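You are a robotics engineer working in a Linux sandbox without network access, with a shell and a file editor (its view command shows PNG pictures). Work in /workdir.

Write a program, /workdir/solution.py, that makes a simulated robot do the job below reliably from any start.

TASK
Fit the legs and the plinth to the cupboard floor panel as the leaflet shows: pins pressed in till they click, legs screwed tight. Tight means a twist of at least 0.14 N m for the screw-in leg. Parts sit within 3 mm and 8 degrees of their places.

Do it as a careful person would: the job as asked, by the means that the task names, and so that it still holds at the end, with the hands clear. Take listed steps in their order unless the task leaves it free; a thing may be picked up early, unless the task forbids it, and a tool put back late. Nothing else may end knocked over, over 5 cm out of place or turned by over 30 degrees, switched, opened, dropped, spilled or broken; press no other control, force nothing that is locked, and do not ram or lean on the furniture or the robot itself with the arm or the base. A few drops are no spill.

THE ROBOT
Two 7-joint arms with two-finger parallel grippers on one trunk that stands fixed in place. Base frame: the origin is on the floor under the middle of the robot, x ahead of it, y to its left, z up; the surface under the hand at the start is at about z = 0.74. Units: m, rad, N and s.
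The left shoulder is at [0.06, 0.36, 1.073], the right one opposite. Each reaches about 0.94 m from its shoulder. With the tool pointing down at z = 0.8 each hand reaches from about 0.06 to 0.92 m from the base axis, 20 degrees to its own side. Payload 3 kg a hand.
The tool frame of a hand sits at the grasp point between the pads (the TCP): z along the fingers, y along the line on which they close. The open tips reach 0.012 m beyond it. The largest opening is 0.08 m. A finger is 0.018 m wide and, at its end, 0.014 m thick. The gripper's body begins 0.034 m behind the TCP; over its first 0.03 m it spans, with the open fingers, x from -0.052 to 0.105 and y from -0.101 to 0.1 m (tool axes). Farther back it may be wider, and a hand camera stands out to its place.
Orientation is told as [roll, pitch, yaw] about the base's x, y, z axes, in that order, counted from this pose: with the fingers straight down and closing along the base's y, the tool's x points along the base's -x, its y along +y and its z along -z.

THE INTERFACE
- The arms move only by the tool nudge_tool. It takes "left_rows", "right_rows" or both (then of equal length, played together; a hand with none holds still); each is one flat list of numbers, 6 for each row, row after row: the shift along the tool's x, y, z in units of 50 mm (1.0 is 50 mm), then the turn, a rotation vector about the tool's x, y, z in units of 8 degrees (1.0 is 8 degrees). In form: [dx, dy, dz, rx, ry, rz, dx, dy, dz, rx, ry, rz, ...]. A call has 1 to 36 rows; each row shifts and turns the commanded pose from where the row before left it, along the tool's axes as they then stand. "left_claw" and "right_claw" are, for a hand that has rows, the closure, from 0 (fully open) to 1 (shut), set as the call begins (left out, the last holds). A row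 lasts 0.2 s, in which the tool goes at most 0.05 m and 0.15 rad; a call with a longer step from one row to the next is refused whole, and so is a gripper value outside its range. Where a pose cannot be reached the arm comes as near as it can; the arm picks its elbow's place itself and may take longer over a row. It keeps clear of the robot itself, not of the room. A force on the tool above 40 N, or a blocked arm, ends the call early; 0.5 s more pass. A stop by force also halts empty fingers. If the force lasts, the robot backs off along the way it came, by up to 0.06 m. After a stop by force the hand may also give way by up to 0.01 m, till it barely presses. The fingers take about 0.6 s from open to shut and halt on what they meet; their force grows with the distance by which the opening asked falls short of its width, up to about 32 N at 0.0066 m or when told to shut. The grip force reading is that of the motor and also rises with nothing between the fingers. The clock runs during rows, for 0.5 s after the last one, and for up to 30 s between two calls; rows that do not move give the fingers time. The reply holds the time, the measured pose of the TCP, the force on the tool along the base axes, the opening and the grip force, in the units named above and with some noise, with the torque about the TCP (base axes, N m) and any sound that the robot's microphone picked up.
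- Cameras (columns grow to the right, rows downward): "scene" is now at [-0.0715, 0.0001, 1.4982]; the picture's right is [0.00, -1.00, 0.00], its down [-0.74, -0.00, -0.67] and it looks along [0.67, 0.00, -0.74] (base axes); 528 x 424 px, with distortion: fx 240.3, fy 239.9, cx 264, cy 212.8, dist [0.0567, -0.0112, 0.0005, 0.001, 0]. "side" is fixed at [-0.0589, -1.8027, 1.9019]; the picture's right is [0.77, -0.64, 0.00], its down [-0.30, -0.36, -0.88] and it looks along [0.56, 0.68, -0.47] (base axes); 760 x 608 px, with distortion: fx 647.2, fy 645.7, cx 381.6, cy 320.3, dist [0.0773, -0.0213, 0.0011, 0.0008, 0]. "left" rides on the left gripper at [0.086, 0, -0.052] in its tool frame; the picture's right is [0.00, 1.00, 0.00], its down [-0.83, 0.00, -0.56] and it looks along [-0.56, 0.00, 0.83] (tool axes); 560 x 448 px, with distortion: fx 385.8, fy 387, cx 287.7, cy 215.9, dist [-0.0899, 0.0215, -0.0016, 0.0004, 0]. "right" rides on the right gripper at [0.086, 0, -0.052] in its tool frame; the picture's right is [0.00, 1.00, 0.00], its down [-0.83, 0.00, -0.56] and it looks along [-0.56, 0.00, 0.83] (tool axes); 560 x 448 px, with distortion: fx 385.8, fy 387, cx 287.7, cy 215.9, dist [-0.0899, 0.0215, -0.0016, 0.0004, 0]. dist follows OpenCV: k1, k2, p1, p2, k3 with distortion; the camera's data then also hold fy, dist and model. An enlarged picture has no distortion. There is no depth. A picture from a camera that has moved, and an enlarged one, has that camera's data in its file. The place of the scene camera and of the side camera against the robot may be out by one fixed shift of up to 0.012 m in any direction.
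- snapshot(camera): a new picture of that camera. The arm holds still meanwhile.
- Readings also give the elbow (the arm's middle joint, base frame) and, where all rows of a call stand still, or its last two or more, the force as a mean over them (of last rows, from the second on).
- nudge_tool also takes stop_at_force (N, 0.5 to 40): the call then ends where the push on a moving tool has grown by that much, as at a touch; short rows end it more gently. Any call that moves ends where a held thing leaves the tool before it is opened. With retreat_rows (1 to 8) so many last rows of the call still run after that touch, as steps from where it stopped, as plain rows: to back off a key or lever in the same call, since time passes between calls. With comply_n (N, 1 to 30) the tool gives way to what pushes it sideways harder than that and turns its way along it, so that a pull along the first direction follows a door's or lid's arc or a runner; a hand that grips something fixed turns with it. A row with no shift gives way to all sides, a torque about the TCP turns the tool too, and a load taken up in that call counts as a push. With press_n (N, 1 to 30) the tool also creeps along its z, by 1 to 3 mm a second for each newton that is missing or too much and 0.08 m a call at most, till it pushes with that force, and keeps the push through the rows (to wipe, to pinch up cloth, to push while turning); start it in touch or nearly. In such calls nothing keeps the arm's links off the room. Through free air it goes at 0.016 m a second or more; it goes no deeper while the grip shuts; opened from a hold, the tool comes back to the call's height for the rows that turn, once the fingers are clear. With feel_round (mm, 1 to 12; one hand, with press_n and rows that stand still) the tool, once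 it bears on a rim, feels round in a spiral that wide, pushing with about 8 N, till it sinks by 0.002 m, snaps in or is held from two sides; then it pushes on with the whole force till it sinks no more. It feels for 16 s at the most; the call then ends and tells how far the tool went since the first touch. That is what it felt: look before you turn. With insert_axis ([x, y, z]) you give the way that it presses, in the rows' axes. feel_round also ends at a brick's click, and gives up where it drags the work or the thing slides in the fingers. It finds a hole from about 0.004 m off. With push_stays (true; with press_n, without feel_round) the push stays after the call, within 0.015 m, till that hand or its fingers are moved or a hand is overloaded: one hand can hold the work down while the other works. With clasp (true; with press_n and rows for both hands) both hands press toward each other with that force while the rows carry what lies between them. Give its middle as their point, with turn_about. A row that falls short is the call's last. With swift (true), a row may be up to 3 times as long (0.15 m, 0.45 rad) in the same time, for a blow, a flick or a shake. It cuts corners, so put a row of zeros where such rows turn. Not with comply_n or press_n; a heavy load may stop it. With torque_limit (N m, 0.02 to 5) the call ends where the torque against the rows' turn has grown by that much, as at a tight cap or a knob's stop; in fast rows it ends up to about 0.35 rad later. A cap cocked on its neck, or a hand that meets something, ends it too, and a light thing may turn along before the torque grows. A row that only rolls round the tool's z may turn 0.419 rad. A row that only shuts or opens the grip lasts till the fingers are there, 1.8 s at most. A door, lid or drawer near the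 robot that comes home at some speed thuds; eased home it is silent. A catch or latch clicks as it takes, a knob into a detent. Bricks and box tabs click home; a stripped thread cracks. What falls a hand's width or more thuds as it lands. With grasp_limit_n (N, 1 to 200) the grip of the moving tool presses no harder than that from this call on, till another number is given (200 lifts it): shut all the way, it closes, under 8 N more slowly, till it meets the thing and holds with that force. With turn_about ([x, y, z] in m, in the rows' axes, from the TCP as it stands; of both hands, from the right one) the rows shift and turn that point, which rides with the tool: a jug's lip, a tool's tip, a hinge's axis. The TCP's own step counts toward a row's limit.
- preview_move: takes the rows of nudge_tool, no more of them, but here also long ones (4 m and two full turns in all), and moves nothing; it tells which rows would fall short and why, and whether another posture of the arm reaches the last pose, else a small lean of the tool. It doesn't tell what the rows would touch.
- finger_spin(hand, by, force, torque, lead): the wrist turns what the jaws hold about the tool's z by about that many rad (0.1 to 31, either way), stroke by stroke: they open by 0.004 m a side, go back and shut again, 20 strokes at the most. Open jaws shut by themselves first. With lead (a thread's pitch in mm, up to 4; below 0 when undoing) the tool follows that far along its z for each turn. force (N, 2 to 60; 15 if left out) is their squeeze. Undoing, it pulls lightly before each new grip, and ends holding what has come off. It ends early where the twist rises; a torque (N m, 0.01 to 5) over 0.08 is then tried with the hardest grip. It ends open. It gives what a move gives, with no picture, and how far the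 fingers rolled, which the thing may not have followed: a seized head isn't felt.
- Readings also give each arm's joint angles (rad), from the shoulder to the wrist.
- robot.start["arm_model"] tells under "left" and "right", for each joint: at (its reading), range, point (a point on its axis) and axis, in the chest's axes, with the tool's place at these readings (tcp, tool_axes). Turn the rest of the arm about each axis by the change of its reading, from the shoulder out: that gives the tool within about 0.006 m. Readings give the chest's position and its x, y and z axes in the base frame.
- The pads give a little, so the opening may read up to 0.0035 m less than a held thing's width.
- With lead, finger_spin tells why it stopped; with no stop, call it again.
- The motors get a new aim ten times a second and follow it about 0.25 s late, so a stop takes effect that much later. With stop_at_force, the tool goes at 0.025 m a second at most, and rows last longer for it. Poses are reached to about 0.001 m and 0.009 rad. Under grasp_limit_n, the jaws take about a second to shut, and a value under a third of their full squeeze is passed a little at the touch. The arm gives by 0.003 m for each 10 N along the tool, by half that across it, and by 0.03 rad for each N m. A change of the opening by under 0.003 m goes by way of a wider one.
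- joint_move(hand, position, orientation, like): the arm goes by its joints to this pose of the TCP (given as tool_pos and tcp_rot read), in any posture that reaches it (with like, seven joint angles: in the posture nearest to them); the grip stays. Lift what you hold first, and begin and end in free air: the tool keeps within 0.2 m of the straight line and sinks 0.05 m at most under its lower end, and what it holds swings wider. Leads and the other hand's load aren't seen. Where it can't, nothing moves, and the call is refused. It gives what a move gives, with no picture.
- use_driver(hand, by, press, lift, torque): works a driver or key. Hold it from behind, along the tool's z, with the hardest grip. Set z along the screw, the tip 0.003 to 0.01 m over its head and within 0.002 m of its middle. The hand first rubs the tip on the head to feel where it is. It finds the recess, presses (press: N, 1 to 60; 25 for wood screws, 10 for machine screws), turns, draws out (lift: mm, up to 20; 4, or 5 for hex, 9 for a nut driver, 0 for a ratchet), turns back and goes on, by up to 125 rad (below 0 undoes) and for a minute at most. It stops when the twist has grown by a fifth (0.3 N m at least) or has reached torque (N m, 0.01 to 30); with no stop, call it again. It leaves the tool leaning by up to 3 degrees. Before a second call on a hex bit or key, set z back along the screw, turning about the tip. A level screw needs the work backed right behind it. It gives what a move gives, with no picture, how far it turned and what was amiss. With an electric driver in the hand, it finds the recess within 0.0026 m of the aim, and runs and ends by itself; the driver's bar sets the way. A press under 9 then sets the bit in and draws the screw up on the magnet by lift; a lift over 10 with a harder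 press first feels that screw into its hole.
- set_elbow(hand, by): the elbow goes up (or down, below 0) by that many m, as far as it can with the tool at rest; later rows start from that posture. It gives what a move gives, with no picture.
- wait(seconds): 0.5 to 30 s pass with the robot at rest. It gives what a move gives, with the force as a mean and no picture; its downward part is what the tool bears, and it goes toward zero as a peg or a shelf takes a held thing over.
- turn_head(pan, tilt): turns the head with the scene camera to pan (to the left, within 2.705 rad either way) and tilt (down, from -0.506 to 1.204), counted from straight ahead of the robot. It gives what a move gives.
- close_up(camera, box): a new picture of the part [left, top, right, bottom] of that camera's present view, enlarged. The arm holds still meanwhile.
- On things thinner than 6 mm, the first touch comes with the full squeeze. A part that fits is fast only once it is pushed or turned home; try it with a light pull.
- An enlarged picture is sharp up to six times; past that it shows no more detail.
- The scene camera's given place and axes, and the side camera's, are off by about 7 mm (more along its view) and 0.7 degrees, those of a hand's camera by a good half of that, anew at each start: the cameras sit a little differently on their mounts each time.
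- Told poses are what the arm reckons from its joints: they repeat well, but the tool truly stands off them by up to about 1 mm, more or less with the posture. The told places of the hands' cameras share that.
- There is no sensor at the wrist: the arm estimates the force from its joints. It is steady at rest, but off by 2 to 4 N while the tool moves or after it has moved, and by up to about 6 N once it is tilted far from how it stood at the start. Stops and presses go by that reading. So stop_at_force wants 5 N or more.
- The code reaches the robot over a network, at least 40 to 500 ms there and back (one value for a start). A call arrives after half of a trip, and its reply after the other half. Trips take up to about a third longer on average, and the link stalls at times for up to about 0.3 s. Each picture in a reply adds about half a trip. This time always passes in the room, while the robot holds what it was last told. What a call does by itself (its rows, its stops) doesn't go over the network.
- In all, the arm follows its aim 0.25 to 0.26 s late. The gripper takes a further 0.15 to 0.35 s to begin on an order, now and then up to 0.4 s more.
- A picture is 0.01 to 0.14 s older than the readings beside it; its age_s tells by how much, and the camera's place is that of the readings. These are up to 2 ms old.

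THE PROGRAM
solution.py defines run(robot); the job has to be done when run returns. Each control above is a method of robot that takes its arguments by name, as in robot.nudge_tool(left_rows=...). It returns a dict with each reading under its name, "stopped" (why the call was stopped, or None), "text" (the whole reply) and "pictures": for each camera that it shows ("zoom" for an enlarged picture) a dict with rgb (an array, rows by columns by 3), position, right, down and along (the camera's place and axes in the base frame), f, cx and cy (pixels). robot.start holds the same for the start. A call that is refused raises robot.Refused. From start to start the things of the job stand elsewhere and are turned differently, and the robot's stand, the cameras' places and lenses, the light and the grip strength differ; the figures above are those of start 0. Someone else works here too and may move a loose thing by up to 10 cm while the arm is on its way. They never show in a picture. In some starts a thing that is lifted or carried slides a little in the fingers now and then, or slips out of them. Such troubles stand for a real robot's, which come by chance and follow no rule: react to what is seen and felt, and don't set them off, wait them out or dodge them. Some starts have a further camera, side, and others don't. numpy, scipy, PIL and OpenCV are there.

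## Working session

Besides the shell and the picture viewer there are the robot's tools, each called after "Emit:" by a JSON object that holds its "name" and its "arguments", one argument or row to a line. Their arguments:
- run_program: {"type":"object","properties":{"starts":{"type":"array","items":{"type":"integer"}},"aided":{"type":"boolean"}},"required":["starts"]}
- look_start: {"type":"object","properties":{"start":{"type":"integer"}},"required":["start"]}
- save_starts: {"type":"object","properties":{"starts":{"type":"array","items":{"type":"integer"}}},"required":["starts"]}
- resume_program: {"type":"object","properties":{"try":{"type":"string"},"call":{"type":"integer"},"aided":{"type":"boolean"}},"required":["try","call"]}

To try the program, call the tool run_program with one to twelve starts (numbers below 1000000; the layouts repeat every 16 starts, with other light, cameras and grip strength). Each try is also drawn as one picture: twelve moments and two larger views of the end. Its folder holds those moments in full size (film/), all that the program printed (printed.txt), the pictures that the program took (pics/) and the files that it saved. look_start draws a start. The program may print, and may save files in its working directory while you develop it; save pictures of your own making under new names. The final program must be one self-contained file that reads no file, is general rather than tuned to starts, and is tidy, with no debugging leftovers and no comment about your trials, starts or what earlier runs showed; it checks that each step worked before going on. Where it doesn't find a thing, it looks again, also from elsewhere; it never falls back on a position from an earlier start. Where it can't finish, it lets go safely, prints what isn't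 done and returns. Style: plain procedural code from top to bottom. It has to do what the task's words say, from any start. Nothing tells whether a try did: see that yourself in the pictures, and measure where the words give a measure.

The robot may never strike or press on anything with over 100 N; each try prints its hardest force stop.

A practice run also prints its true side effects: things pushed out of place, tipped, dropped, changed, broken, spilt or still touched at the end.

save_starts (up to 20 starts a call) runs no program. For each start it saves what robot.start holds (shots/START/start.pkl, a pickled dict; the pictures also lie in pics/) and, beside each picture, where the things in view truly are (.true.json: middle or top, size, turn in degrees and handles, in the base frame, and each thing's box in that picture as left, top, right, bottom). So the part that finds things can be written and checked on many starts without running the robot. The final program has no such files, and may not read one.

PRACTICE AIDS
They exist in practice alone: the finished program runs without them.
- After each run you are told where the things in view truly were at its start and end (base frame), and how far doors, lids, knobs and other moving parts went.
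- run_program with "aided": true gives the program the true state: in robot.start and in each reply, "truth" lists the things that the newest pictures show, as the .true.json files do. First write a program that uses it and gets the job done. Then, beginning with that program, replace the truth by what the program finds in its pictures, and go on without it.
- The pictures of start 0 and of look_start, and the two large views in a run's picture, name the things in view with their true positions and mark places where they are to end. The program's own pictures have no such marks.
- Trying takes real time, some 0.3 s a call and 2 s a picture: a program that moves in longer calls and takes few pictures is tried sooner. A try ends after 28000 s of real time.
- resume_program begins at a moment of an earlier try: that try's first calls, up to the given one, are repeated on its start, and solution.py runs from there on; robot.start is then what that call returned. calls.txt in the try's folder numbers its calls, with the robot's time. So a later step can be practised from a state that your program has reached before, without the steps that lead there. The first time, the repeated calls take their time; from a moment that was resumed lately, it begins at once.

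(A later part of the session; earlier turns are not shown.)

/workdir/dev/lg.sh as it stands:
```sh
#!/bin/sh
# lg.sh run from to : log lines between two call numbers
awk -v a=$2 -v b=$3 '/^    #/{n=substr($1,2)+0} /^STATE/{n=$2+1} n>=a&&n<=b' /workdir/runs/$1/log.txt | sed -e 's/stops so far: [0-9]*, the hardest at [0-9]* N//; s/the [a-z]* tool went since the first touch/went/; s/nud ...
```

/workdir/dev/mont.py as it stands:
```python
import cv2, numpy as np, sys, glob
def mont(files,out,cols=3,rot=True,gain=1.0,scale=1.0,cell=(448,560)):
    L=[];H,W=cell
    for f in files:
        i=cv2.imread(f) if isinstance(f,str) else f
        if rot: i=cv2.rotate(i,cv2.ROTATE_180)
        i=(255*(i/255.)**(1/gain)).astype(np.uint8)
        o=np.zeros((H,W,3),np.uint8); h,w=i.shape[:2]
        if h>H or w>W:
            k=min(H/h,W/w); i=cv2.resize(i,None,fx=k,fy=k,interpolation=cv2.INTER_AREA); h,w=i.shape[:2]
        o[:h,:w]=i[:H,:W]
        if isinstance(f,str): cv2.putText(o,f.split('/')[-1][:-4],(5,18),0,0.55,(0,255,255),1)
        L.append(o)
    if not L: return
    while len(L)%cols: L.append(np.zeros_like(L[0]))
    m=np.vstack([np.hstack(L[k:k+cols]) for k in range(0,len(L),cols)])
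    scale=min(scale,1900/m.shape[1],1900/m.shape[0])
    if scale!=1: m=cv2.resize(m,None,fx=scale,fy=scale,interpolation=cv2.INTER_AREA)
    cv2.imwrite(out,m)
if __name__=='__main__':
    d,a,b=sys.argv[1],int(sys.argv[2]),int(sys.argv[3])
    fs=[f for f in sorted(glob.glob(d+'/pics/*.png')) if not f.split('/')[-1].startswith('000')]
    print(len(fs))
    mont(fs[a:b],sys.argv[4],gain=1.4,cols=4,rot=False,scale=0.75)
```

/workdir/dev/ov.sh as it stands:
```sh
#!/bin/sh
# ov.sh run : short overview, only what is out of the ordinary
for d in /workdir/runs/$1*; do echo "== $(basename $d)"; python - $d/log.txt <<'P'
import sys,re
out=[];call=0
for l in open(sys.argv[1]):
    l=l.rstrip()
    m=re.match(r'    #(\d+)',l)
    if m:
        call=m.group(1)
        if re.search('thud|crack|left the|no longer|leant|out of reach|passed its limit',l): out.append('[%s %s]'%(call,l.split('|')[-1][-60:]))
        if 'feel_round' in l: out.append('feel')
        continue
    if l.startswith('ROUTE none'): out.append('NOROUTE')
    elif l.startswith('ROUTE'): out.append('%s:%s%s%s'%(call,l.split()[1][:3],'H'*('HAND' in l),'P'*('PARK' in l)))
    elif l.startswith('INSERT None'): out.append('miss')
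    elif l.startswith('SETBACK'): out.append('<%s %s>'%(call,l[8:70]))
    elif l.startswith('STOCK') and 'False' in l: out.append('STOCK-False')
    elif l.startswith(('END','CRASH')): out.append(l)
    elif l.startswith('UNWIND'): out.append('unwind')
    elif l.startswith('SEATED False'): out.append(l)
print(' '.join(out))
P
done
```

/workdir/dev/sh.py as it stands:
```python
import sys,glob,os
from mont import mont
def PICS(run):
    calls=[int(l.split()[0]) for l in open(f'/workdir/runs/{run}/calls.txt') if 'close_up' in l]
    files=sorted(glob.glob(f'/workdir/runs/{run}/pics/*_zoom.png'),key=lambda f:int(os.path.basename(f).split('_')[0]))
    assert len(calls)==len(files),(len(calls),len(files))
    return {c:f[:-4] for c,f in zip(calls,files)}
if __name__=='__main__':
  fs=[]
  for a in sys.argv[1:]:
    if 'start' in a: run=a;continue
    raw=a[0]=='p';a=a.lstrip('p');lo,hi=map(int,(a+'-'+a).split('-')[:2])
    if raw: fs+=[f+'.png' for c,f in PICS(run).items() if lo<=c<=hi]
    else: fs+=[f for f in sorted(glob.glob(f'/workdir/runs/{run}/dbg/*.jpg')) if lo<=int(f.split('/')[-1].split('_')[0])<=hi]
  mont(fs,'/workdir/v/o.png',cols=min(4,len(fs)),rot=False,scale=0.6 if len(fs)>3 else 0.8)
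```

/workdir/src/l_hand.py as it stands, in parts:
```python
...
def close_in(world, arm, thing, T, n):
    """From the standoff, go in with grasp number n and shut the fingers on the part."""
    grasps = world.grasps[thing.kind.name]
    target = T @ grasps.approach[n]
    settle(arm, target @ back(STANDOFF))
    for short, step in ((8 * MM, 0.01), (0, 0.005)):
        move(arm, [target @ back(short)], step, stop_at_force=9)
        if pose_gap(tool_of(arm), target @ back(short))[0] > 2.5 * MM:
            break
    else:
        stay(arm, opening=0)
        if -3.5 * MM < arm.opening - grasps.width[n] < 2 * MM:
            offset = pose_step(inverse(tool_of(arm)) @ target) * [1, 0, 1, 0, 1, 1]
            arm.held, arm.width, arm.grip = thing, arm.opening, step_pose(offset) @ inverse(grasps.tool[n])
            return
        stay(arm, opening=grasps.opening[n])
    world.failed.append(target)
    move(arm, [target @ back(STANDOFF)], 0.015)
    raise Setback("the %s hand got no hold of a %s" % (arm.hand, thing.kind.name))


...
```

Emit:
{"name": "run_program", "arguments": {
  "starts": [26,27,28,29,30,22]
}}

```text
start 26: the program ran to its end; ended at 1409 s after 574 calls; force stops 0; side effects: none; picture: runs/023_start26/film.png
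truly, at the start (base frame, m): leg socket middle [0.469, 0.146, 0.767], turned -8.0 degrees; leg socket middle [0.467, -0.041, 0.762], turned -13.0 degrees; leg socket middle [0.633, 0.284, 0.767], turned -93.0 degrees; leg socket middle [0.578, 0.139, 0.769], turned 100.0 degrees; grey ring clip middle [0.767, 0.27, 0.747], turned 104.0 degrees; grey ring clip middle [0.798, 0.195, 0.747], turned 93.0 degrees; short oak plinth middle [0.797, -0.02, 0.789], turned -90.0 degrees; orange locking pin middle [0.619, -0.384, 0.754], turned -121.0 degrees; orange locking pin middle [0.746, -0.366, 0.754], turned 142.0 degrees; orange locking pin middle [0.825, -0.237, 0.754], turned -159.0 degrees; screw-in leg middle [0.511, -0.189, 0.784], turned -134.0 degrees; screw-in leg middle [0.674, -0.335, 0.784], turned -175.0 degrees; screw-in leg middle [0.6, -0.238, 0.789], turned -90.0 degrees; screw-in leg middle [0.697, -0.189, 0.784], turned 97.0 degrees; repair wax middle [0.51, -0.45, 0.751], turned -82.0 degrees; peg carton middle [0.59, -0.45, 0.753], turned -95.0 degrees
truly, at the end (base frame, m): leg socket middle [0.589, -0.125, 0.769], turned -88.0 degrees; leg socket middle [0.693, -0.125, 0.769], turned 90.0 degrees; leg socket middle [0.694, 0.085, 0.769], turned 89.0 degrees; leg socket middle [0.59, 0.085, 0.769], turned -91.0 degrees; grey ring clip middle [0.568, -0.126, 0.77], turned -88.0 degrees; grey ring clip middle [0.568, 0.085, 0.77], turned -88.0 degrees; short oak plinth middle [0.531, -0.022, 0.807], turned -90.0 degrees; orange locking pin middle [0.617, -0.125, 0.762], turned -16.0 degrees; orange locking pin middle [0.617, 0.085, 0.762], turned -74.0 degrees; orange locking pin middle [0.666, -0.125, 0.761], turned -135.0 degrees; screw-in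 leg middle [0.703, 0.084, 0.814], turned 152.0 degrees; screw-in leg middle [0.703, -0.125, 0.814], turned -165.0 degrees; screw-in leg middle [0.58, -0.125, 0.814], turned -77.0 degrees; screw-in leg middle [0.58, 0.085, 0.814], turned -10.0 degrees; repair wax middle [0.51, -0.45, 0.751], turned -82.0 degrees; peg carton middle [0.59, -0.45, 0.753], turned -95.0 degrees
Setback: a socket has slipped out of the left hand
Setback: the left hand was stopped on its way: stopped in row 1 (left hand): the held thing left the tool; the commanded pose is now the measured one

start 27: the program ran to its end; ended at 1458 s after 480 calls; force stops 0; side effects: none; picture: runs/023_start27/film.png
truly, at the start (base frame, m): leg socket middle [0.475, 0.436, 0.767], turned -86.0 degrees; leg socket middle [0.712, 0.195, 0.767], turned 169.0 degrees; leg socket middle [0.583, 0.434, 0.767], turned -93.0 degrees; leg socket middle [0.583, 0.349, 0.767], turned -84.0 degrees; grey ring clip middle [0.796, 0.439, 0.747], turned -169.0 degrees; grey ring clip middle [0.7, 0.32, 0.747], turned 126.0 degrees; short oak plinth middle [0.777, 0.23, 0.789], turned 89.0 degrees; orange locking pin middle [0.418, -0.008, 0.754], turned -162.0 degrees; orange locking pin middle [0.744, -0.119, 0.754], turned 75.0 degrees; orange locking pin middle [0.418, 0.059, 0.754], turned -143.0 degrees; orange locking pin middle [0.719, 0.013, 0.754], turned 86.0 degrees; screw-in leg middle [0.46, -0.088, 0.789], turned -90.0 degrees; screw-in leg middle [0.46, -0.175, 0.789], turned -90.0 degrees; screw-in leg middle [0.675, -0.194, 0.784], turned -135.0 degrees; screw-in leg middle [0.55, -0.175, 0.789], turned -90.0 degrees; repair wax middle [0.46, -0.3, 0.751], turned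 -82.0 degrees
truly, at the end (base frame, m): leg socket middle [0.54, 0.025, 0.769], turned -91.0 degrees; leg socket middle [0.643, 0.025, 0.769], turned 90.0 degrees; leg socket middle [0.644, 0.235, 0.769], turned 89.0 degrees; leg socket middle [0.539, 0.235, 0.769], turned -90.0 degrees; grey ring clip middle [0.518, 0.235, 0.77], turned -90.0 degrees; grey ring clip middle [0.519, 0.025, 0.77], turned -91.0 degrees; short oak plinth middle [0.481, 0.13, 0.807], turned -90.0 degrees; orange locking pin middle [0.567, 0.025, 0.761], turned -153.0 degrees; orange locking pin middle [0.616, 0.025, 0.762], turned 79.0 degrees; orange locking pin middle [0.616, 0.235, 0.762], turned -136.0 degrees; screw-in leg middle [0.653, 0.235, 0.814], turned -50.0 degrees; screw-in leg middle [0.653, 0.025, 0.814], turned -46.0 degrees; screw-in leg middle [0.53, 0.025, 0.814], turned -125.0 degrees; screw-in leg middle [0.53, 0.235, 0.814], turned -49.0 degrees; spares box right front ear middle [0.484, -0.451, 0.741], turned to -0.0 degrees (shut 90.0, open 0.0); repair wax middle [0.46, -0.3, 0.751], turned -82.0 degrees
truly, parts that move: spares box right front ear turns from 90 (shut) to 0 (open) degrees: -0 at the start, -0 to -0 on the way, -0 at the end
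Setback: a clip isn't where it was

start 28: the program ran to its end; ended at 1649 s after 609 calls; force stops 0; side effects: none; picture: runs/023_start28/film.png
truly, at the start (base frame, m): leg socket middle [0.575, 0.336, 0.767], turned -86.0 degrees; leg socket middle [0.575, 0.247, 0.767], turned -95.0 degrees; leg socket middle [0.683, 0.334, 0.767], turned -93.0 degrees; leg socket middle [0.803, 0.331, 0.762], turned 98.0 degrees; grey ring clip middle [0.929, 0.232, 0.747], turned -118.0 degrees; grey ring clip middle [0.789, 0.257, 0.747], turned 87.0 degrees; short oak plinth middle [0.847, 0.03, 0.789], turned -90.0 degrees; orange locking pin middle [0.487, -0.123, 0.754], turned 114.0 degrees; orange locking pin middle [0.542, 0.034, 0.754], turned 24.0 degrees; orange locking pin middle [0.593, -0.144, 0.747], turned -12.0 degrees; orange locking pin middle [0.851, -0.231, 0.754], turned -41.0 degrees; screw-in leg middle [0.56, -0.188, 0.789], turned -90.0 degrees; screw-in leg middle [0.56, -0.275, 0.789], turned -90.0 degrees; screw-in leg middle [0.65, -0.188, 0.789], turned -90.0 degrees; screw-in leg middle [0.65, -0.275, 0.789], turned -90.0 degrees; repair wax middle [0.56, -0.4, 0.751], turned -82.0 degrees
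truly, at the end (base frame, m): leg socket middle [0.743, 0.135, 0.769], turned 88.0 degrees; leg socket middle [0.639, -0.075, 0.769], turned -90.0 degrees; leg socket middle [0.639, 0.135, 0.769], turned -89.0 degrees; leg socket middle [0.744, -0.075, 0.769], turned 91.0 degrees; grey ring clip middle [0.619, 0.135, 0.77], turned -90.0 degrees; grey ring clip middle [0.619, -0.075, 0.77], turned -91.0 degrees; short oak plinth middle [0.582, 0.03, 0.807], turned -90.0 degrees; orange locking pin middle [0.716, -0.075, 0.761], turned 12.0 degrees; orange locking pin middle [0.716, 0.135, 0.761], turned 26.0 degrees; orange locking pin middle [0.667, -0.075, 0.761], turned 94.0 degrees; orange locking pin middle [0.667, 0.135, 0.762], turned 3.0 degrees; screw-in leg middle [0.753, -0.075, 0.814], turned 162.0 degrees; screw-in leg middle [0.753, 0.134, 0.814], turned -18.0 degrees; screw-in leg middle [0.63, -0.075, 0.814], turned 160.0 degrees; screw-in leg middle [0.63, 0.135, 0.814], turned -80.0 degrees; repair wax middle [0.56, -0.4, 0.751], turned -82.0 degrees

start 29: the program ran to its end; ended at 1401 s after 603 calls; force stops 0; side effects: none; picture: runs/023_start29/film.png
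truly, at the start (base frame, m): leg socket middle [0.4, 0.254, 0.761], turned 179.0 degrees; leg socket middle [0.446, 0.092, 0.765], turned -48.0 degrees; leg socket middle [0.699, 0.204, 0.762], turned -48.0 degrees; leg socket middle [0.648, 0.027, 0.769], turned 147.0 degrees; grey ring clip middle [0.846, 0.031, 0.747], turned -164.0 degrees; grey ring clip middle [0.831, 0.171, 0.747], turned 7.0 degrees; short oak plinth middle [0.747, -0.07, 0.789], turned -90.0 degrees; orange locking pin middle [0.711, -0.076, 0.747], turned -80.0 degrees; orange locking pin middle [0.403, -0.225, 0.754], turned -90.0 degrees; orange locking pin middle [0.66, -0.232, 0.754], turned -68.0 degrees; screw-in leg middle [0.424, -0.165, 0.784], turned -30.0 degrees; screw-in leg middle [0.46, -0.375, 0.789], turned -90.0 degrees; screw-in leg middle [0.537, -0.242, 0.784], turned 45.0 degrees; screw-in leg middle [0.692, -0.394, 0.784], turned 156.0 degrees; peg carton middle [0.54, -0.5, 0.753], turned -95.0 degrees; oil bottle middle [0.62, -0.503, 0.753], turned -86.0 degrees
truly, at the end (base frame, m): leg socket middle [0.644, -0.175, 0.769], turned 91.0 degrees; leg socket middle [0.643, 0.035, 0.769], turned 90.0 degrees; leg socket middle [0.54, -0.175, 0.769], turned -91.0 degrees; leg socket middle [0.54, 0.035, 0.769], turned -90.0 degrees; grey ring clip middle [0.518, -0.174, 0.77], turned -92.0 degrees; grey ring clip middle [0.518, 0.035, 0.77], turned -91.0 degrees; short oak plinth middle [0.48, -0.069, 0.807], turned -90.0 degrees; orange locking pin middle [0.567, -0.175, 0.761], turned -15.0 degrees; orange locking pin middle [0.616, -0.175, 0.761], turned -6.0 degrees; screw-in leg middle [0.53, 0.035, 0.814], turned 119.0 degrees; screw-in leg middle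 [0.653, 0.035, 0.814], turned 119.0 degrees; screw-in leg middle [0.53, -0.175, 0.814], turned 74.0 degrees; screw-in leg middle [0.653, -0.175, 0.814], turned 171.0 degrees; repair wax middle [0.46, -0.5, 0.751], turned -82.0 degrees; peg carton middle [0.54, -0.5, 0.753], turned -95.0 degrees; spares box right front ear middle [0.484, -0.651, 0.741], turned to -0.0 degrees (shut 90.0, open 0.0)
truly, parts that move: spares box right front ear turns from 90 (shut) to 0 (open) degrees: -0 at the start, -0 to -0 on the way, -0 at the end
Setback: a socket has slipped out of the left hand

start 30: the program ran to its end; ended at 1552 s after 631 calls; force stops 0; side effects: none; picture: runs/023_start30/film.png
truly, at the start (base frame, m): leg socket middle [0.474, 0.336, 0.767], turned -86.0 degrees; leg socket middle [0.802, 0.35, 0.762], turned -89.0 degrees; leg socket middle [0.43, 0.049, 0.762], turned 93.0 degrees; leg socket middle [0.65, 0.23, 0.765], turned 68.0 degrees; grey ring clip middle [0.686, 0.333, 0.747], turned -101.0 degrees; grey ring clip middle [0.784, 0.258, 0.747], turned 42.0 degrees; short oak plinth middle [0.747, 0.03, 0.789], turned -90.0 degrees; orange locking pin middle [0.521, -0.134, 0.754], turned 176.0 degrees; orange locking pin middle [0.441, -0.06, 0.754], turned 117.0 degrees; orange locking pin middle [0.775, -0.215, 0.754], turned 156.0 degrees; orange locking pin middle [0.801, -0.051, 0.754], turned 171.0 degrees; screw-in leg middle [0.453, -0.141, 0.784], turned -111.0 degrees; screw-in leg middle [0.46, -0.275, 0.789], turned -90.0 degrees; screw-in leg middle [0.55, -0.188, 0.789], turned -90.0 degrees; screw-in leg middle [0.682, -0.31, 0.784], turned 2.0 degrees; oil bottle middle [0.621, -0.403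, 0.753], turned -86.0 degrees
truly, at the end (base frame, m): leg socket middle [0.539, 0.135, 0.769], turned -89.0 degrees; leg socket middle [0.644, 0.135, 0.769], turned 91.0 degrees; leg socket middle [0.643, -0.075, 0.769], turned 90.0 degrees; leg socket middle [0.539, -0.075, 0.769], turned -89.0 degrees; grey ring clip middle [0.518, 0.136, 0.77], turned -93.0 degrees; grey ring clip middle [0.519, -0.074, 0.77], turned -93.0 degrees; short oak plinth middle [0.481, 0.033, 0.807], turned -90.0 degrees; orange locking pin middle [0.567, -0.075, 0.761], turned -143.0 degrees; orange locking pin middle [0.616, 0.135, 0.761], turned -21.0 degrees; orange locking pin middle [0.616, -0.075, 0.761], turned 175.0 degrees; orange locking pin middle [0.567, 0.135, 0.761], turned -171.0 degrees; screw-in leg middle [0.653, -0.075, 0.814], turned -71.0 degrees; screw-in leg middle [0.53, 0.135, 0.814], turned 87.0 degrees; screw-in leg middle [0.53, -0.075, 0.814], turned -153.0 degrees; screw-in leg middle [0.653, 0.135, 0.814], turned 17.0 degrees; repair wax middle [0.46, -0.4, 0.751], turned -82.0 degrees
Setback: a pin doesn't go into its place
Setback: a socket has turned out of its place

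start 22: the program ran to its end; ended at 1343 s after 540 calls; force stops 0; side effects: none; picture: runs/023_start22/film.png
truly, at the start (base frame, m): leg socket middle [0.475, 0.436, 0.767], turned -86.0 degrees; leg socket middle [0.43, 0.257, 0.761], turned 156.0 degrees; leg socket middle [0.58, 0.492, 0.762], turned -10.0 degrees; leg socket middle [0.638, 0.301, 0.769], turned 36.0 degrees; grey ring clip middle [0.698, 0.452, 0.747], turned -76.0 degrees; grey ring clip middle [0.784, 0.362, 0.747], turned -158.0 degrees; short oak plinth middle [0.747, 0.13, 0.789], turned -90.0 degrees; orange locking pin middle [0.792, 0.206, 0.754], turned 57.0 degrees; orange locking pin middle [0.611, -0.082, 0.754], turned -133.0 degrees; orange locking pin middle [0.744, -0.052, 0.754], turned 24.0 degrees; orange locking pin middle [0.816, 0.046, 0.754], turned 48.0 degrees; screw-in leg middle [0.545, -0.017, 0.776], turned 29.0 degrees; screw-in leg middle [0.609, -0.21, 0.784], turned 83.0 degrees; screw-in leg middle [0.736, -0.205, 0.784], turned 14.0 degrees; screw-in leg middle [0.417, 0.051, 0.784], turned 157.0 degrees; oil bottle middle [0.62, -0.303, 0.753], turned -86.0 degrees
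truly, at the end (base frame, m): leg socket middle [0.54, 0.235, 0.769], turned -89.0 degrees; leg socket middle [0.643, 0.025, 0.769], turned 89.0 degrees; leg socket middle [0.539, 0.025, 0.769], turned -89.0 degrees; leg socket middle [0.643, 0.235, 0.769], turned 91.0 degrees; grey ring clip middle [0.519, 0.024, 0.77], turned -90.0 degrees; grey ring clip middle [0.519, 0.235, 0.77], turned -90.0 degrees; short oak plinth middle [0.481, 0.13, 0.807], turned -90.0 degrees; orange locking pin middle [0.616, 0.235, 0.761], turned 60.0 degrees; orange locking pin middle [0.616, 0.025, 0.761], turned 77.0 degrees; orange locking pin middle [0.567, 0.025, 0.761], turned 122.0 degrees; orange locking pin middle [0.567, 0.235, 0.761], turned -152.0 degrees; screw-in leg middle [0.653, 0.024, 0.814], turned -48.0 degrees; screw-in leg middle [0.53, 0.024, 0.814], turned 124.0 degrees; screw-in leg middle [0.53, 0.235, 0.814], turned 24.0 degrees; screw-in leg middle [0.653, 0.235, 0.814], turned -162.0 degrees; spares box right front ear middle [0.484, -0.451, 0.741], turned to -0.0 degrees (shut 90.0, open 0.0)
truly, parts that move: spares box right front ear turns from 90 (shut) to 0 (open) degrees: -0 at the start, -0 to -0 on the way, -0 at the end
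Setback: the left hand got no hold of a clip
```

```bash
cd /workdir; dev/ov.sh 023 | cut -c1-900; for s in 30 26; do echo == $s; tac runs/023_start$s/log.txt | awk '{print} /^ROUTE/{exit}' | tac | sed -e 's/stops so far: [0-9]*, the hardest at [0-9]* N//; s/nudge_ //; s/stop_at_force/saf/; s/^    #/#/; s/  */ /g' | cut -c1-170 | tail -n +13; done
```

```text
== 023_start22
53:soc 77:soc 101:soc 128:legHP unwind 167:soc 191:pin 214:pliP 236:pin feel 263:pin unwind 288:pin unwind feel 317:cli <328 the left hand got no hold of a clip> 336:cli 359:pliP 378:cli 402:leg 428:leg unwind 460:leg 486:leg 512:pli END real 1327 cpu 116 calls 540
== 023_start26
51:soc <66 a socket has slipped out of the left hand> [69 ng left the tool; the commanded pose is now the measured one] <69 the left hand was stopped on its way: stopped in row 1 (left h> 77:soc 99:soc feel 125:soc feel 150:legP unwind 172:soc 202:pin feel 228:pin feel 253:pin feel 276:pliP unwind 300:pinP 323:pin feel 348:cli 371:cliP 391:cli 418:leg 448:leg 480:leg 513:leg 542:pli unwind END real 1399 cpu 125 calls 574
== 023_start27
unwind unwind 57:soc 80:soc 104:soc 128:soc feel 151:pin feel 174:pin feel 196:pin unwind feel 222:pin feel 245:pliP 267:cli 293:cli <297 a clip isn't where it was> 306:cli 333:leg feel 370:leg 399:leg unwind 425:leg feel 449:pli END real 1402 cpu 103 calls 480
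== 023_start28
51:soc 76:soc 98:soc 121:soc 147:pin unwind feel 175:pin unwind feel 201:pin unwind feel 230:legP 248:legP 268:pinP 286:pinH unwind feel 332:cli unwind 360:pliP 386:cliP 408:cli unwind 436:leg 466:leg 494:leg feel 527:legP 547:leg 576:pli END real 1508 cpu 123 calls 609
== 023_start29
53:soc [67 ng left the tool; the commanded pose is now the measured one] <67 a socket has slipped out of the left hand> 75:soc feel 98:soc 120:soc unwind 151:socH unwind feel 198:pin 222:pinP 241:pin 268:pliP 288:pin 310:pinP 331:pinH unwind feel 375:cli 399:cliP 420:cli unwind 449:leg 484:leg 514:leg 543:leg 574:pli END real 1437 cpu 132 calls 603
== 023_start30
52:soc 79:soc feel 107:soc unwind 133:soc 157:pin unwind feel 184:pin 205:legP 223:pin feel 249:pliP unwind unwind 276:pin feel miss feel miss feel miss <321 a pin doesn't go into its place> 332:pin SEATED False socket [ 0.4 -0.6  0.1 -0.2 -0.6  7. ] <348 a socket has turned out of its place> 360:soc feel 384:pin unwind 411:cli 437:pliP 459:cli 484:leg 518:leg 542:leg 571:leg 598:pli END real 1521 cpu 113 calls 631
== 30
#610 1515s l rows=1 claw=1.0 (188.3,80.4,72.2 t0.3 y-90.1) F [-0.5 -1.8 1. ] o15.9 
#611 1517s l rows=4 saf=16 (188.1,80.6,103.9 t0.3 y-90.1) F [ 0. -0.7 -4.1] o15.9 
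#612 1518s l rows=4 (188.2,80.7,133.6 t0.3 y-90.1) F [ 0.2 -1.4 -2.8] o15.9 
 refit plinth grade 0.93 (180.8,82.1,43.3 t0.6 y179.7) moved [ 0. 0.7 0.6 0. -0.6 0.2]
 refit plinth grade 0.95 (180.9,81.3,42.5 t0.4 y179.7) moved [ 0. 0.7 1.4 0. -0.1 0.2]
 grip [-0.9 8.7 90.3] axis [ 1. 0. -100.]
#614 1526s l rows=31 (-121.0,-0.6,136.3 t0.5 y90.6) F [ 1.1 -0.5 -3.4] o15.9 
#615 1530s r rows=15 claw=0.0 (-150.2,-206.1,234.0 t13.9 y-110.2) F [ 0. -1.3 3.4] o80.1 
 refit plinth grade 0.82 (-112.4,-0.3,45.7 t0.5 y-0.2) moved [ 0.6 0. 0.4 -0.1 -0.3 0.1]
 refit plinth grade 0.86 (-112.1,3.6,45.0 t0.2 y0.1) moved [ 3.7 0.3 1.1 -0.1 0.2 -0.2]
 grip [-0.8 8.9 90.7] axis [ 1.6 -0.2 -100. ]
 lineup mouth (-111.3,0.0,0.0 t0.0 y0.0) seat (-111.3,0.0,0.0 t0.0 y0.0)
#618 1532s l rows=4 (-119.0,-0.3,103.3 t1.1 y90.2) F [ 0. 0.3 -2.7] o15.9 
#619 1533s l rows=2 (-120.4,-1.1,103.4 t1.1 y90.2) F [ 1.2 -0.8 -2.7] o15.9 
#620 1534s l rows=2 (-120.4,-1.0,103.3 t1.1 y90.2) F [ 1.8 -0.4 -2.7] o15.9 
#621 1535s l rows=2 (-120.4,-1.0,103.4 t1.1 y90.2) F [ 1.6 -0.5 -2.3] o15.9 
#622 1537s l rows=7 saf=7 (-119.1,-0.1,90.3 t1.2 y90.2) F [ 2. -0.5 -1.8] o15.9 stopped in row 7 (left hand): the force on the tool changed by as much as was asked; the c
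#623 1538s l rows=3 press_n=14 (-119.8,-0.4,90.4 t1.1 y90.2) F [ 1.3 -0.3 10.9] o15.9 
 held at (-110.2,0.4,-0.2 t0.5 y-0.1)
#624 1539s l rows=1 (-119.9,-0.1,90.4 t0.9 y90.1) F [ 0.9 0.2 -3.1] o15.9 
INSERT in
#625 1541s l rows=2 claw=0.7 (-119.8,-0.1,90.6 t0.9 y90.1) F [ 1.4 -1.1 1. ] o23.9 
#626 1543s l rows=6 (-119.8,-1.0,134.7 t0.9 y90.1) F [-0.1 -0.7 -0.4] o23.9 
#628 1544s l rows=4 (-119.8,-1.1,194.9 t0.9 y90.1) F [0.6 0.5 0.4] o23.9 
 refit plinth grade 0.87 (-110.9,1.1,-1.0 t0.1 y0.0) moved [ 0.4 1.1 -1. 0.1 -0.1 0. ]
SEATED True plinth [ 0.4 1.1 -1. 0.1 -0.1 0. ]
#630 1548s l rows=16 (-240.2,389.4,291.3 t0.4 y180.0) F [ 0.8 -1.1 0.6] o23.9 
#631 1552s r rows=15 (-242.5,-448.6,293.1 t0.2 y-180.0) F [-1.5 -2. 2.7] o80.1 
END real 1521 cpu 113 calls 631
== 26
#553 1376s l rows=1 claw=1.0 (-56.2,251.7,87.1 t0.1 y-149.6) F [0. 0.7 1.5] o15.9 
#554 1377s l rows=4 saf=16 (-56.5,252.1,118.4 t0.1 y-149.5) F [-0.3 -0.3 -3.4] o15.9 
#555 1379s l rows=4 (-55.8,251.9,149.4 t0.1 y-149.5) F [ 1.5 0.2 -3.3] o15.9 
 refit plinth grade 0.97 (-59.1,259.5,60.1 t0.7 y120.5) moved [ 0. 0.1 0.6 0. -0.7 -0.2]
 refit plinth grade 0.97 (-59.4,259.4,58.8 t0.5 y120.6) moved [-0. 0.1 1.8 0. -0.6 -0.3]
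 grip [-0.8 8.1 89.4] axis [ 1. 0. -100.]
#557 1384s l rows=24 (-119.3,0.1,136.1 t0.7 y90.0) F [ 0.2 -0.3 -2.3] o15.9 
#558 1388s r rows=15 claw=0.0 (-147.8,-205.5,235.1 t14.1 y-110.3) F [-0.8 -0.4 -0.6] o80.1 
 refit plinth grade 0.91 (-111.3,0.7,46.1 t0.5 y-0.0) moved [ 0.5 -0. 0.6 -0.1 0.5 0. ]
 refit plinth grade 0.91 (-111.1,2.2,45.7 t0.7 y0.1) moved [ 1.6 0.1 1.1 -0.1 0.7 -0.1]
 grip [ 0.5 8.2 90. ] axis [ 0.1 -0.1 -100. ]
 lineup mouth (-111.3,0.0,0.0 t0.0 y0.0) seat (-111.3,0.0,0.0 t0.0 y0.0)
#561 1390s l rows=4 (-119.0,-0.6,101.4 t0.2 y90.0) F [-0.5 0.6 -2.6] o15.9 
#562 1391s l rows=2 (-119.0,-0.6,101.5 t0.2 y90.0) F [-0.4 0.8 -2.7] o15.9 
#563 1392s l rows=2 (-119.6,-0.9,102.5 t0.4 y90.0) F [ 0.2 -0.9 -2.3] o15.9 
#564 1394s l rows=7 saf=7 (-119.6,-1.4,89.1 t0.4 y90.0) F [-0.5 -0.6 2.7] o15.9 
#565 1395s l rows=3 press_n=14 (-120.4,-1.2,89.0 t0.2 y90.0) F [-1.5 0.7 12.3] o16.1 
 held at (-111.9,-0.5,-0.9 t0.2 y-0.0)
#566 1396s l rows=1 (-119.3,-0.9,89.5 t0.3 y90.0) F [-2.3 1.1 2.5] o16.1 
#567 1397s l rows=1 (-118.8,-1.8,90.2 t0.2 y90.0) F [ 0.1 -0.3 -3. ] o15.9 
INSERT in
#568 1398s l rows=2 claw=0.7 (-118.5,-1.6,91.0 t0.2 y90.0) F [-0.3 -0.2 0.2] o23.9 
#569 1400s l rows=6 (-118.8,-1.7,136.0 t0.2 y90.0) F [ 1.5 -1. 0. ] o23.9 
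#571 1401s l rows=4 (-118.6,-1.2,195.8 t0.2 y90.0) F [-0.5 -0.1 0.8] o23.9 
 refit plinth grade 0.88 (-111.3,-0.8,0.5 t0.1 y0.1) moved [ 0. -0.8 0.5 -0.1 -0.1 0.1]
SEATED True plinth [ 0. -0.8 0.5 -0.1 -0.1 0.1]
#573 1405s l rows=16 (-292.6,440.2,288.4 t0.5 y-179.9) F [ 0.3 -0.8 2.4] o23.9 
#574 1409s r rows=15 (-290.5,-401.5,291.4 t0.3 y-179.9) F [0.3 0.4 0.4] o80.1 
END real 1399 cpu 125 calls 574
```

```bash
cd /workdir; dev/lg.sh 023_start30 277 322 175 | grep -v "^ refit pin" | grep -vE "rows=2 \(|^ grip" | tail -n +8 | head -60; cd dev; python sh.py 023_start30 292-294 304-305 347-349
```

```text
#288 622s r rows=1 claw=1.0 (207.2,-81.4,15.9 t14.8 y18.4) F [-1.5 -2. 2.5] o12.2 
#289 624s r rows=4 saf=16 (206.8,-81.1,47.5 t14.8 y18.4) F [ 0. -0.2 0.3] o12.2 
#290 625s r rows=4 (206.4,-82.0,77.6 t14.8 y18.4) F [-0.4 -0.2 0.9] o12.2 
#292 629s r rows=15 (-26.3,104.8,50.7 t16.1 y10.2) F [-1.4 0.9 1.6] o12.2 
 refit socket grade 0.76 (-61.3,104.9,0.9 t0.4 y-0.7) moved [ 0.2 0.7 0. -0.1 -0. 0.5]
SEATED True socket [ 0.2 -0.1 0.2 -0.1 -0.4 -0.7]
 lineup mouth (-24.3,104.5,4.7 t0.0 y-10.7) seat (-24.3,104.9,4.7 t0.0 y-10.7)
#297 634s r rows=9 saf=7 (-26.0,104.7,38.8 t16.1 y9.3) F [-1.1 0.2 2.3] o12.2 STOP row 6
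#298 651s r rows=3 press_n=14 feel_round=2.5 (-27.2,101.6,38.4 t16.7 y8.7) F [ 2.2 -2. 9.9] o12.2 went: [-0.0017, -0.0035, -0.0002] 
 held at (-25.4,102.0,20.8 t0.5 y-11.2)
#299 652s r rows=1 (-27.9,102.3,38.5 t16.2 y9.4) F [ 0.8 -0.8 5.3] o12.2 
#301 653s r rows=1 saf=20 (-28.5,102.7,43.9 t16.1 y9.4) F [-0.7 -1.2 1.5] o12.2 
INSERT None
#302 656s r rows=8 (-26.8,104.6,49.0 t12.2 y9.4) F [-0.4 -2. 2.3] o12.2 
 refit socket grade 0.79 (-61.5,105.0,1.0 t0.5 y-1.3) moved [-0.2 0.1 0.1 -0.1 -0.1 -0.6]
SEATED True socket [-0. 0. 0.3 -0.2 -0.5 -1.3]
 lineup mouth (-24.5,104.2,4.7 t0.0 y-11.3) seat (-24.5,105.0,4.7 t0.0 y-11.3)
#307 660s r rows=9 saf=7 (-26.2,103.9,38.7 t10.8 y8.2) F [-1.9 -1.7 1. ] o12.2 STOP row 4
#308 677s r rows=3 press_n=14 feel_round=2.5 (-23.4,102.1,38.8 t10.9 y7.5) F [-3.3 0.3 9.3] o12.2 went: [0.0027, -0.002, 0.0001] 
 held at (-20.9,102.7,22.2 t0.7 y-11.9)
#309 678s r rows=1 (-22.7,101.5,39.0 t10.5 y8.2) F [-3.8 -0.8 6.4] o12.2 
#310 679s r rows=1 (-22.0,100.3,39.1 t10.4 y8.2) F [-1.5 -0.2 2.5] o12.2 
#312 680s r rows=1 saf=20 (-21.9,100.2,44.6 t10.6 y8.2) F [-1.8 -0.1 2. ] o12.2 
INSERT None
#313 682s r rows=8 (-26.5,104.0,49.5 t9.5 y9.1) F [0.2 0.5 0.9] o12.2 
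 refit socket grade 0.75 (-60.6,104.2,0.9 t0.6 y-1.5) moved [ 0.9 -0.8 -0. -0. -0. -0.2]
SEATED True socket [ 0.9 -0.8 0.2 -0.2 -0.6 -1.5]
 lineup mouth (-23.6,103.3,4.7 t0.0 y-11.5) seat (-23.6,104.2,4.7 t0.0 y-11.5)
#317 686s r rows=9 saf=7 (-25.0,102.8,38.8 t8.7 y7.8) F [-1.7 -0.6 1.5] o12.2 STOP row 3
#318 703s r rows=3 press_n=14 feel_round=2.5 (-27.5,102.3,38.2 t9.2 y6.0) F [-1.2 -0.3 10.6] o12.2 went: [-0.0024, -0.0009, -0.0005] 
 held at (-25.5,102.9,21.5 t0.7 y-13.2)
#319 704s r rows=1 (-27.3,102.1,38.4 t8.6 y7.1) F [ 0.2 -2.2 4.7] o12.2 
#321 705s r rows=1 saf=20 (-27.1,101.5,44.4 t8.5 y7.1) F [-1. -1.3 1.1] o12.2 
INSERT None
SETBACK a pin doesn't go into its place
#322 706s r wait seconds=0.5 (-27.0,101.5,44.7 t8.5 y7.1) F [-1.4 -1.3 0.8] o12.2 
```

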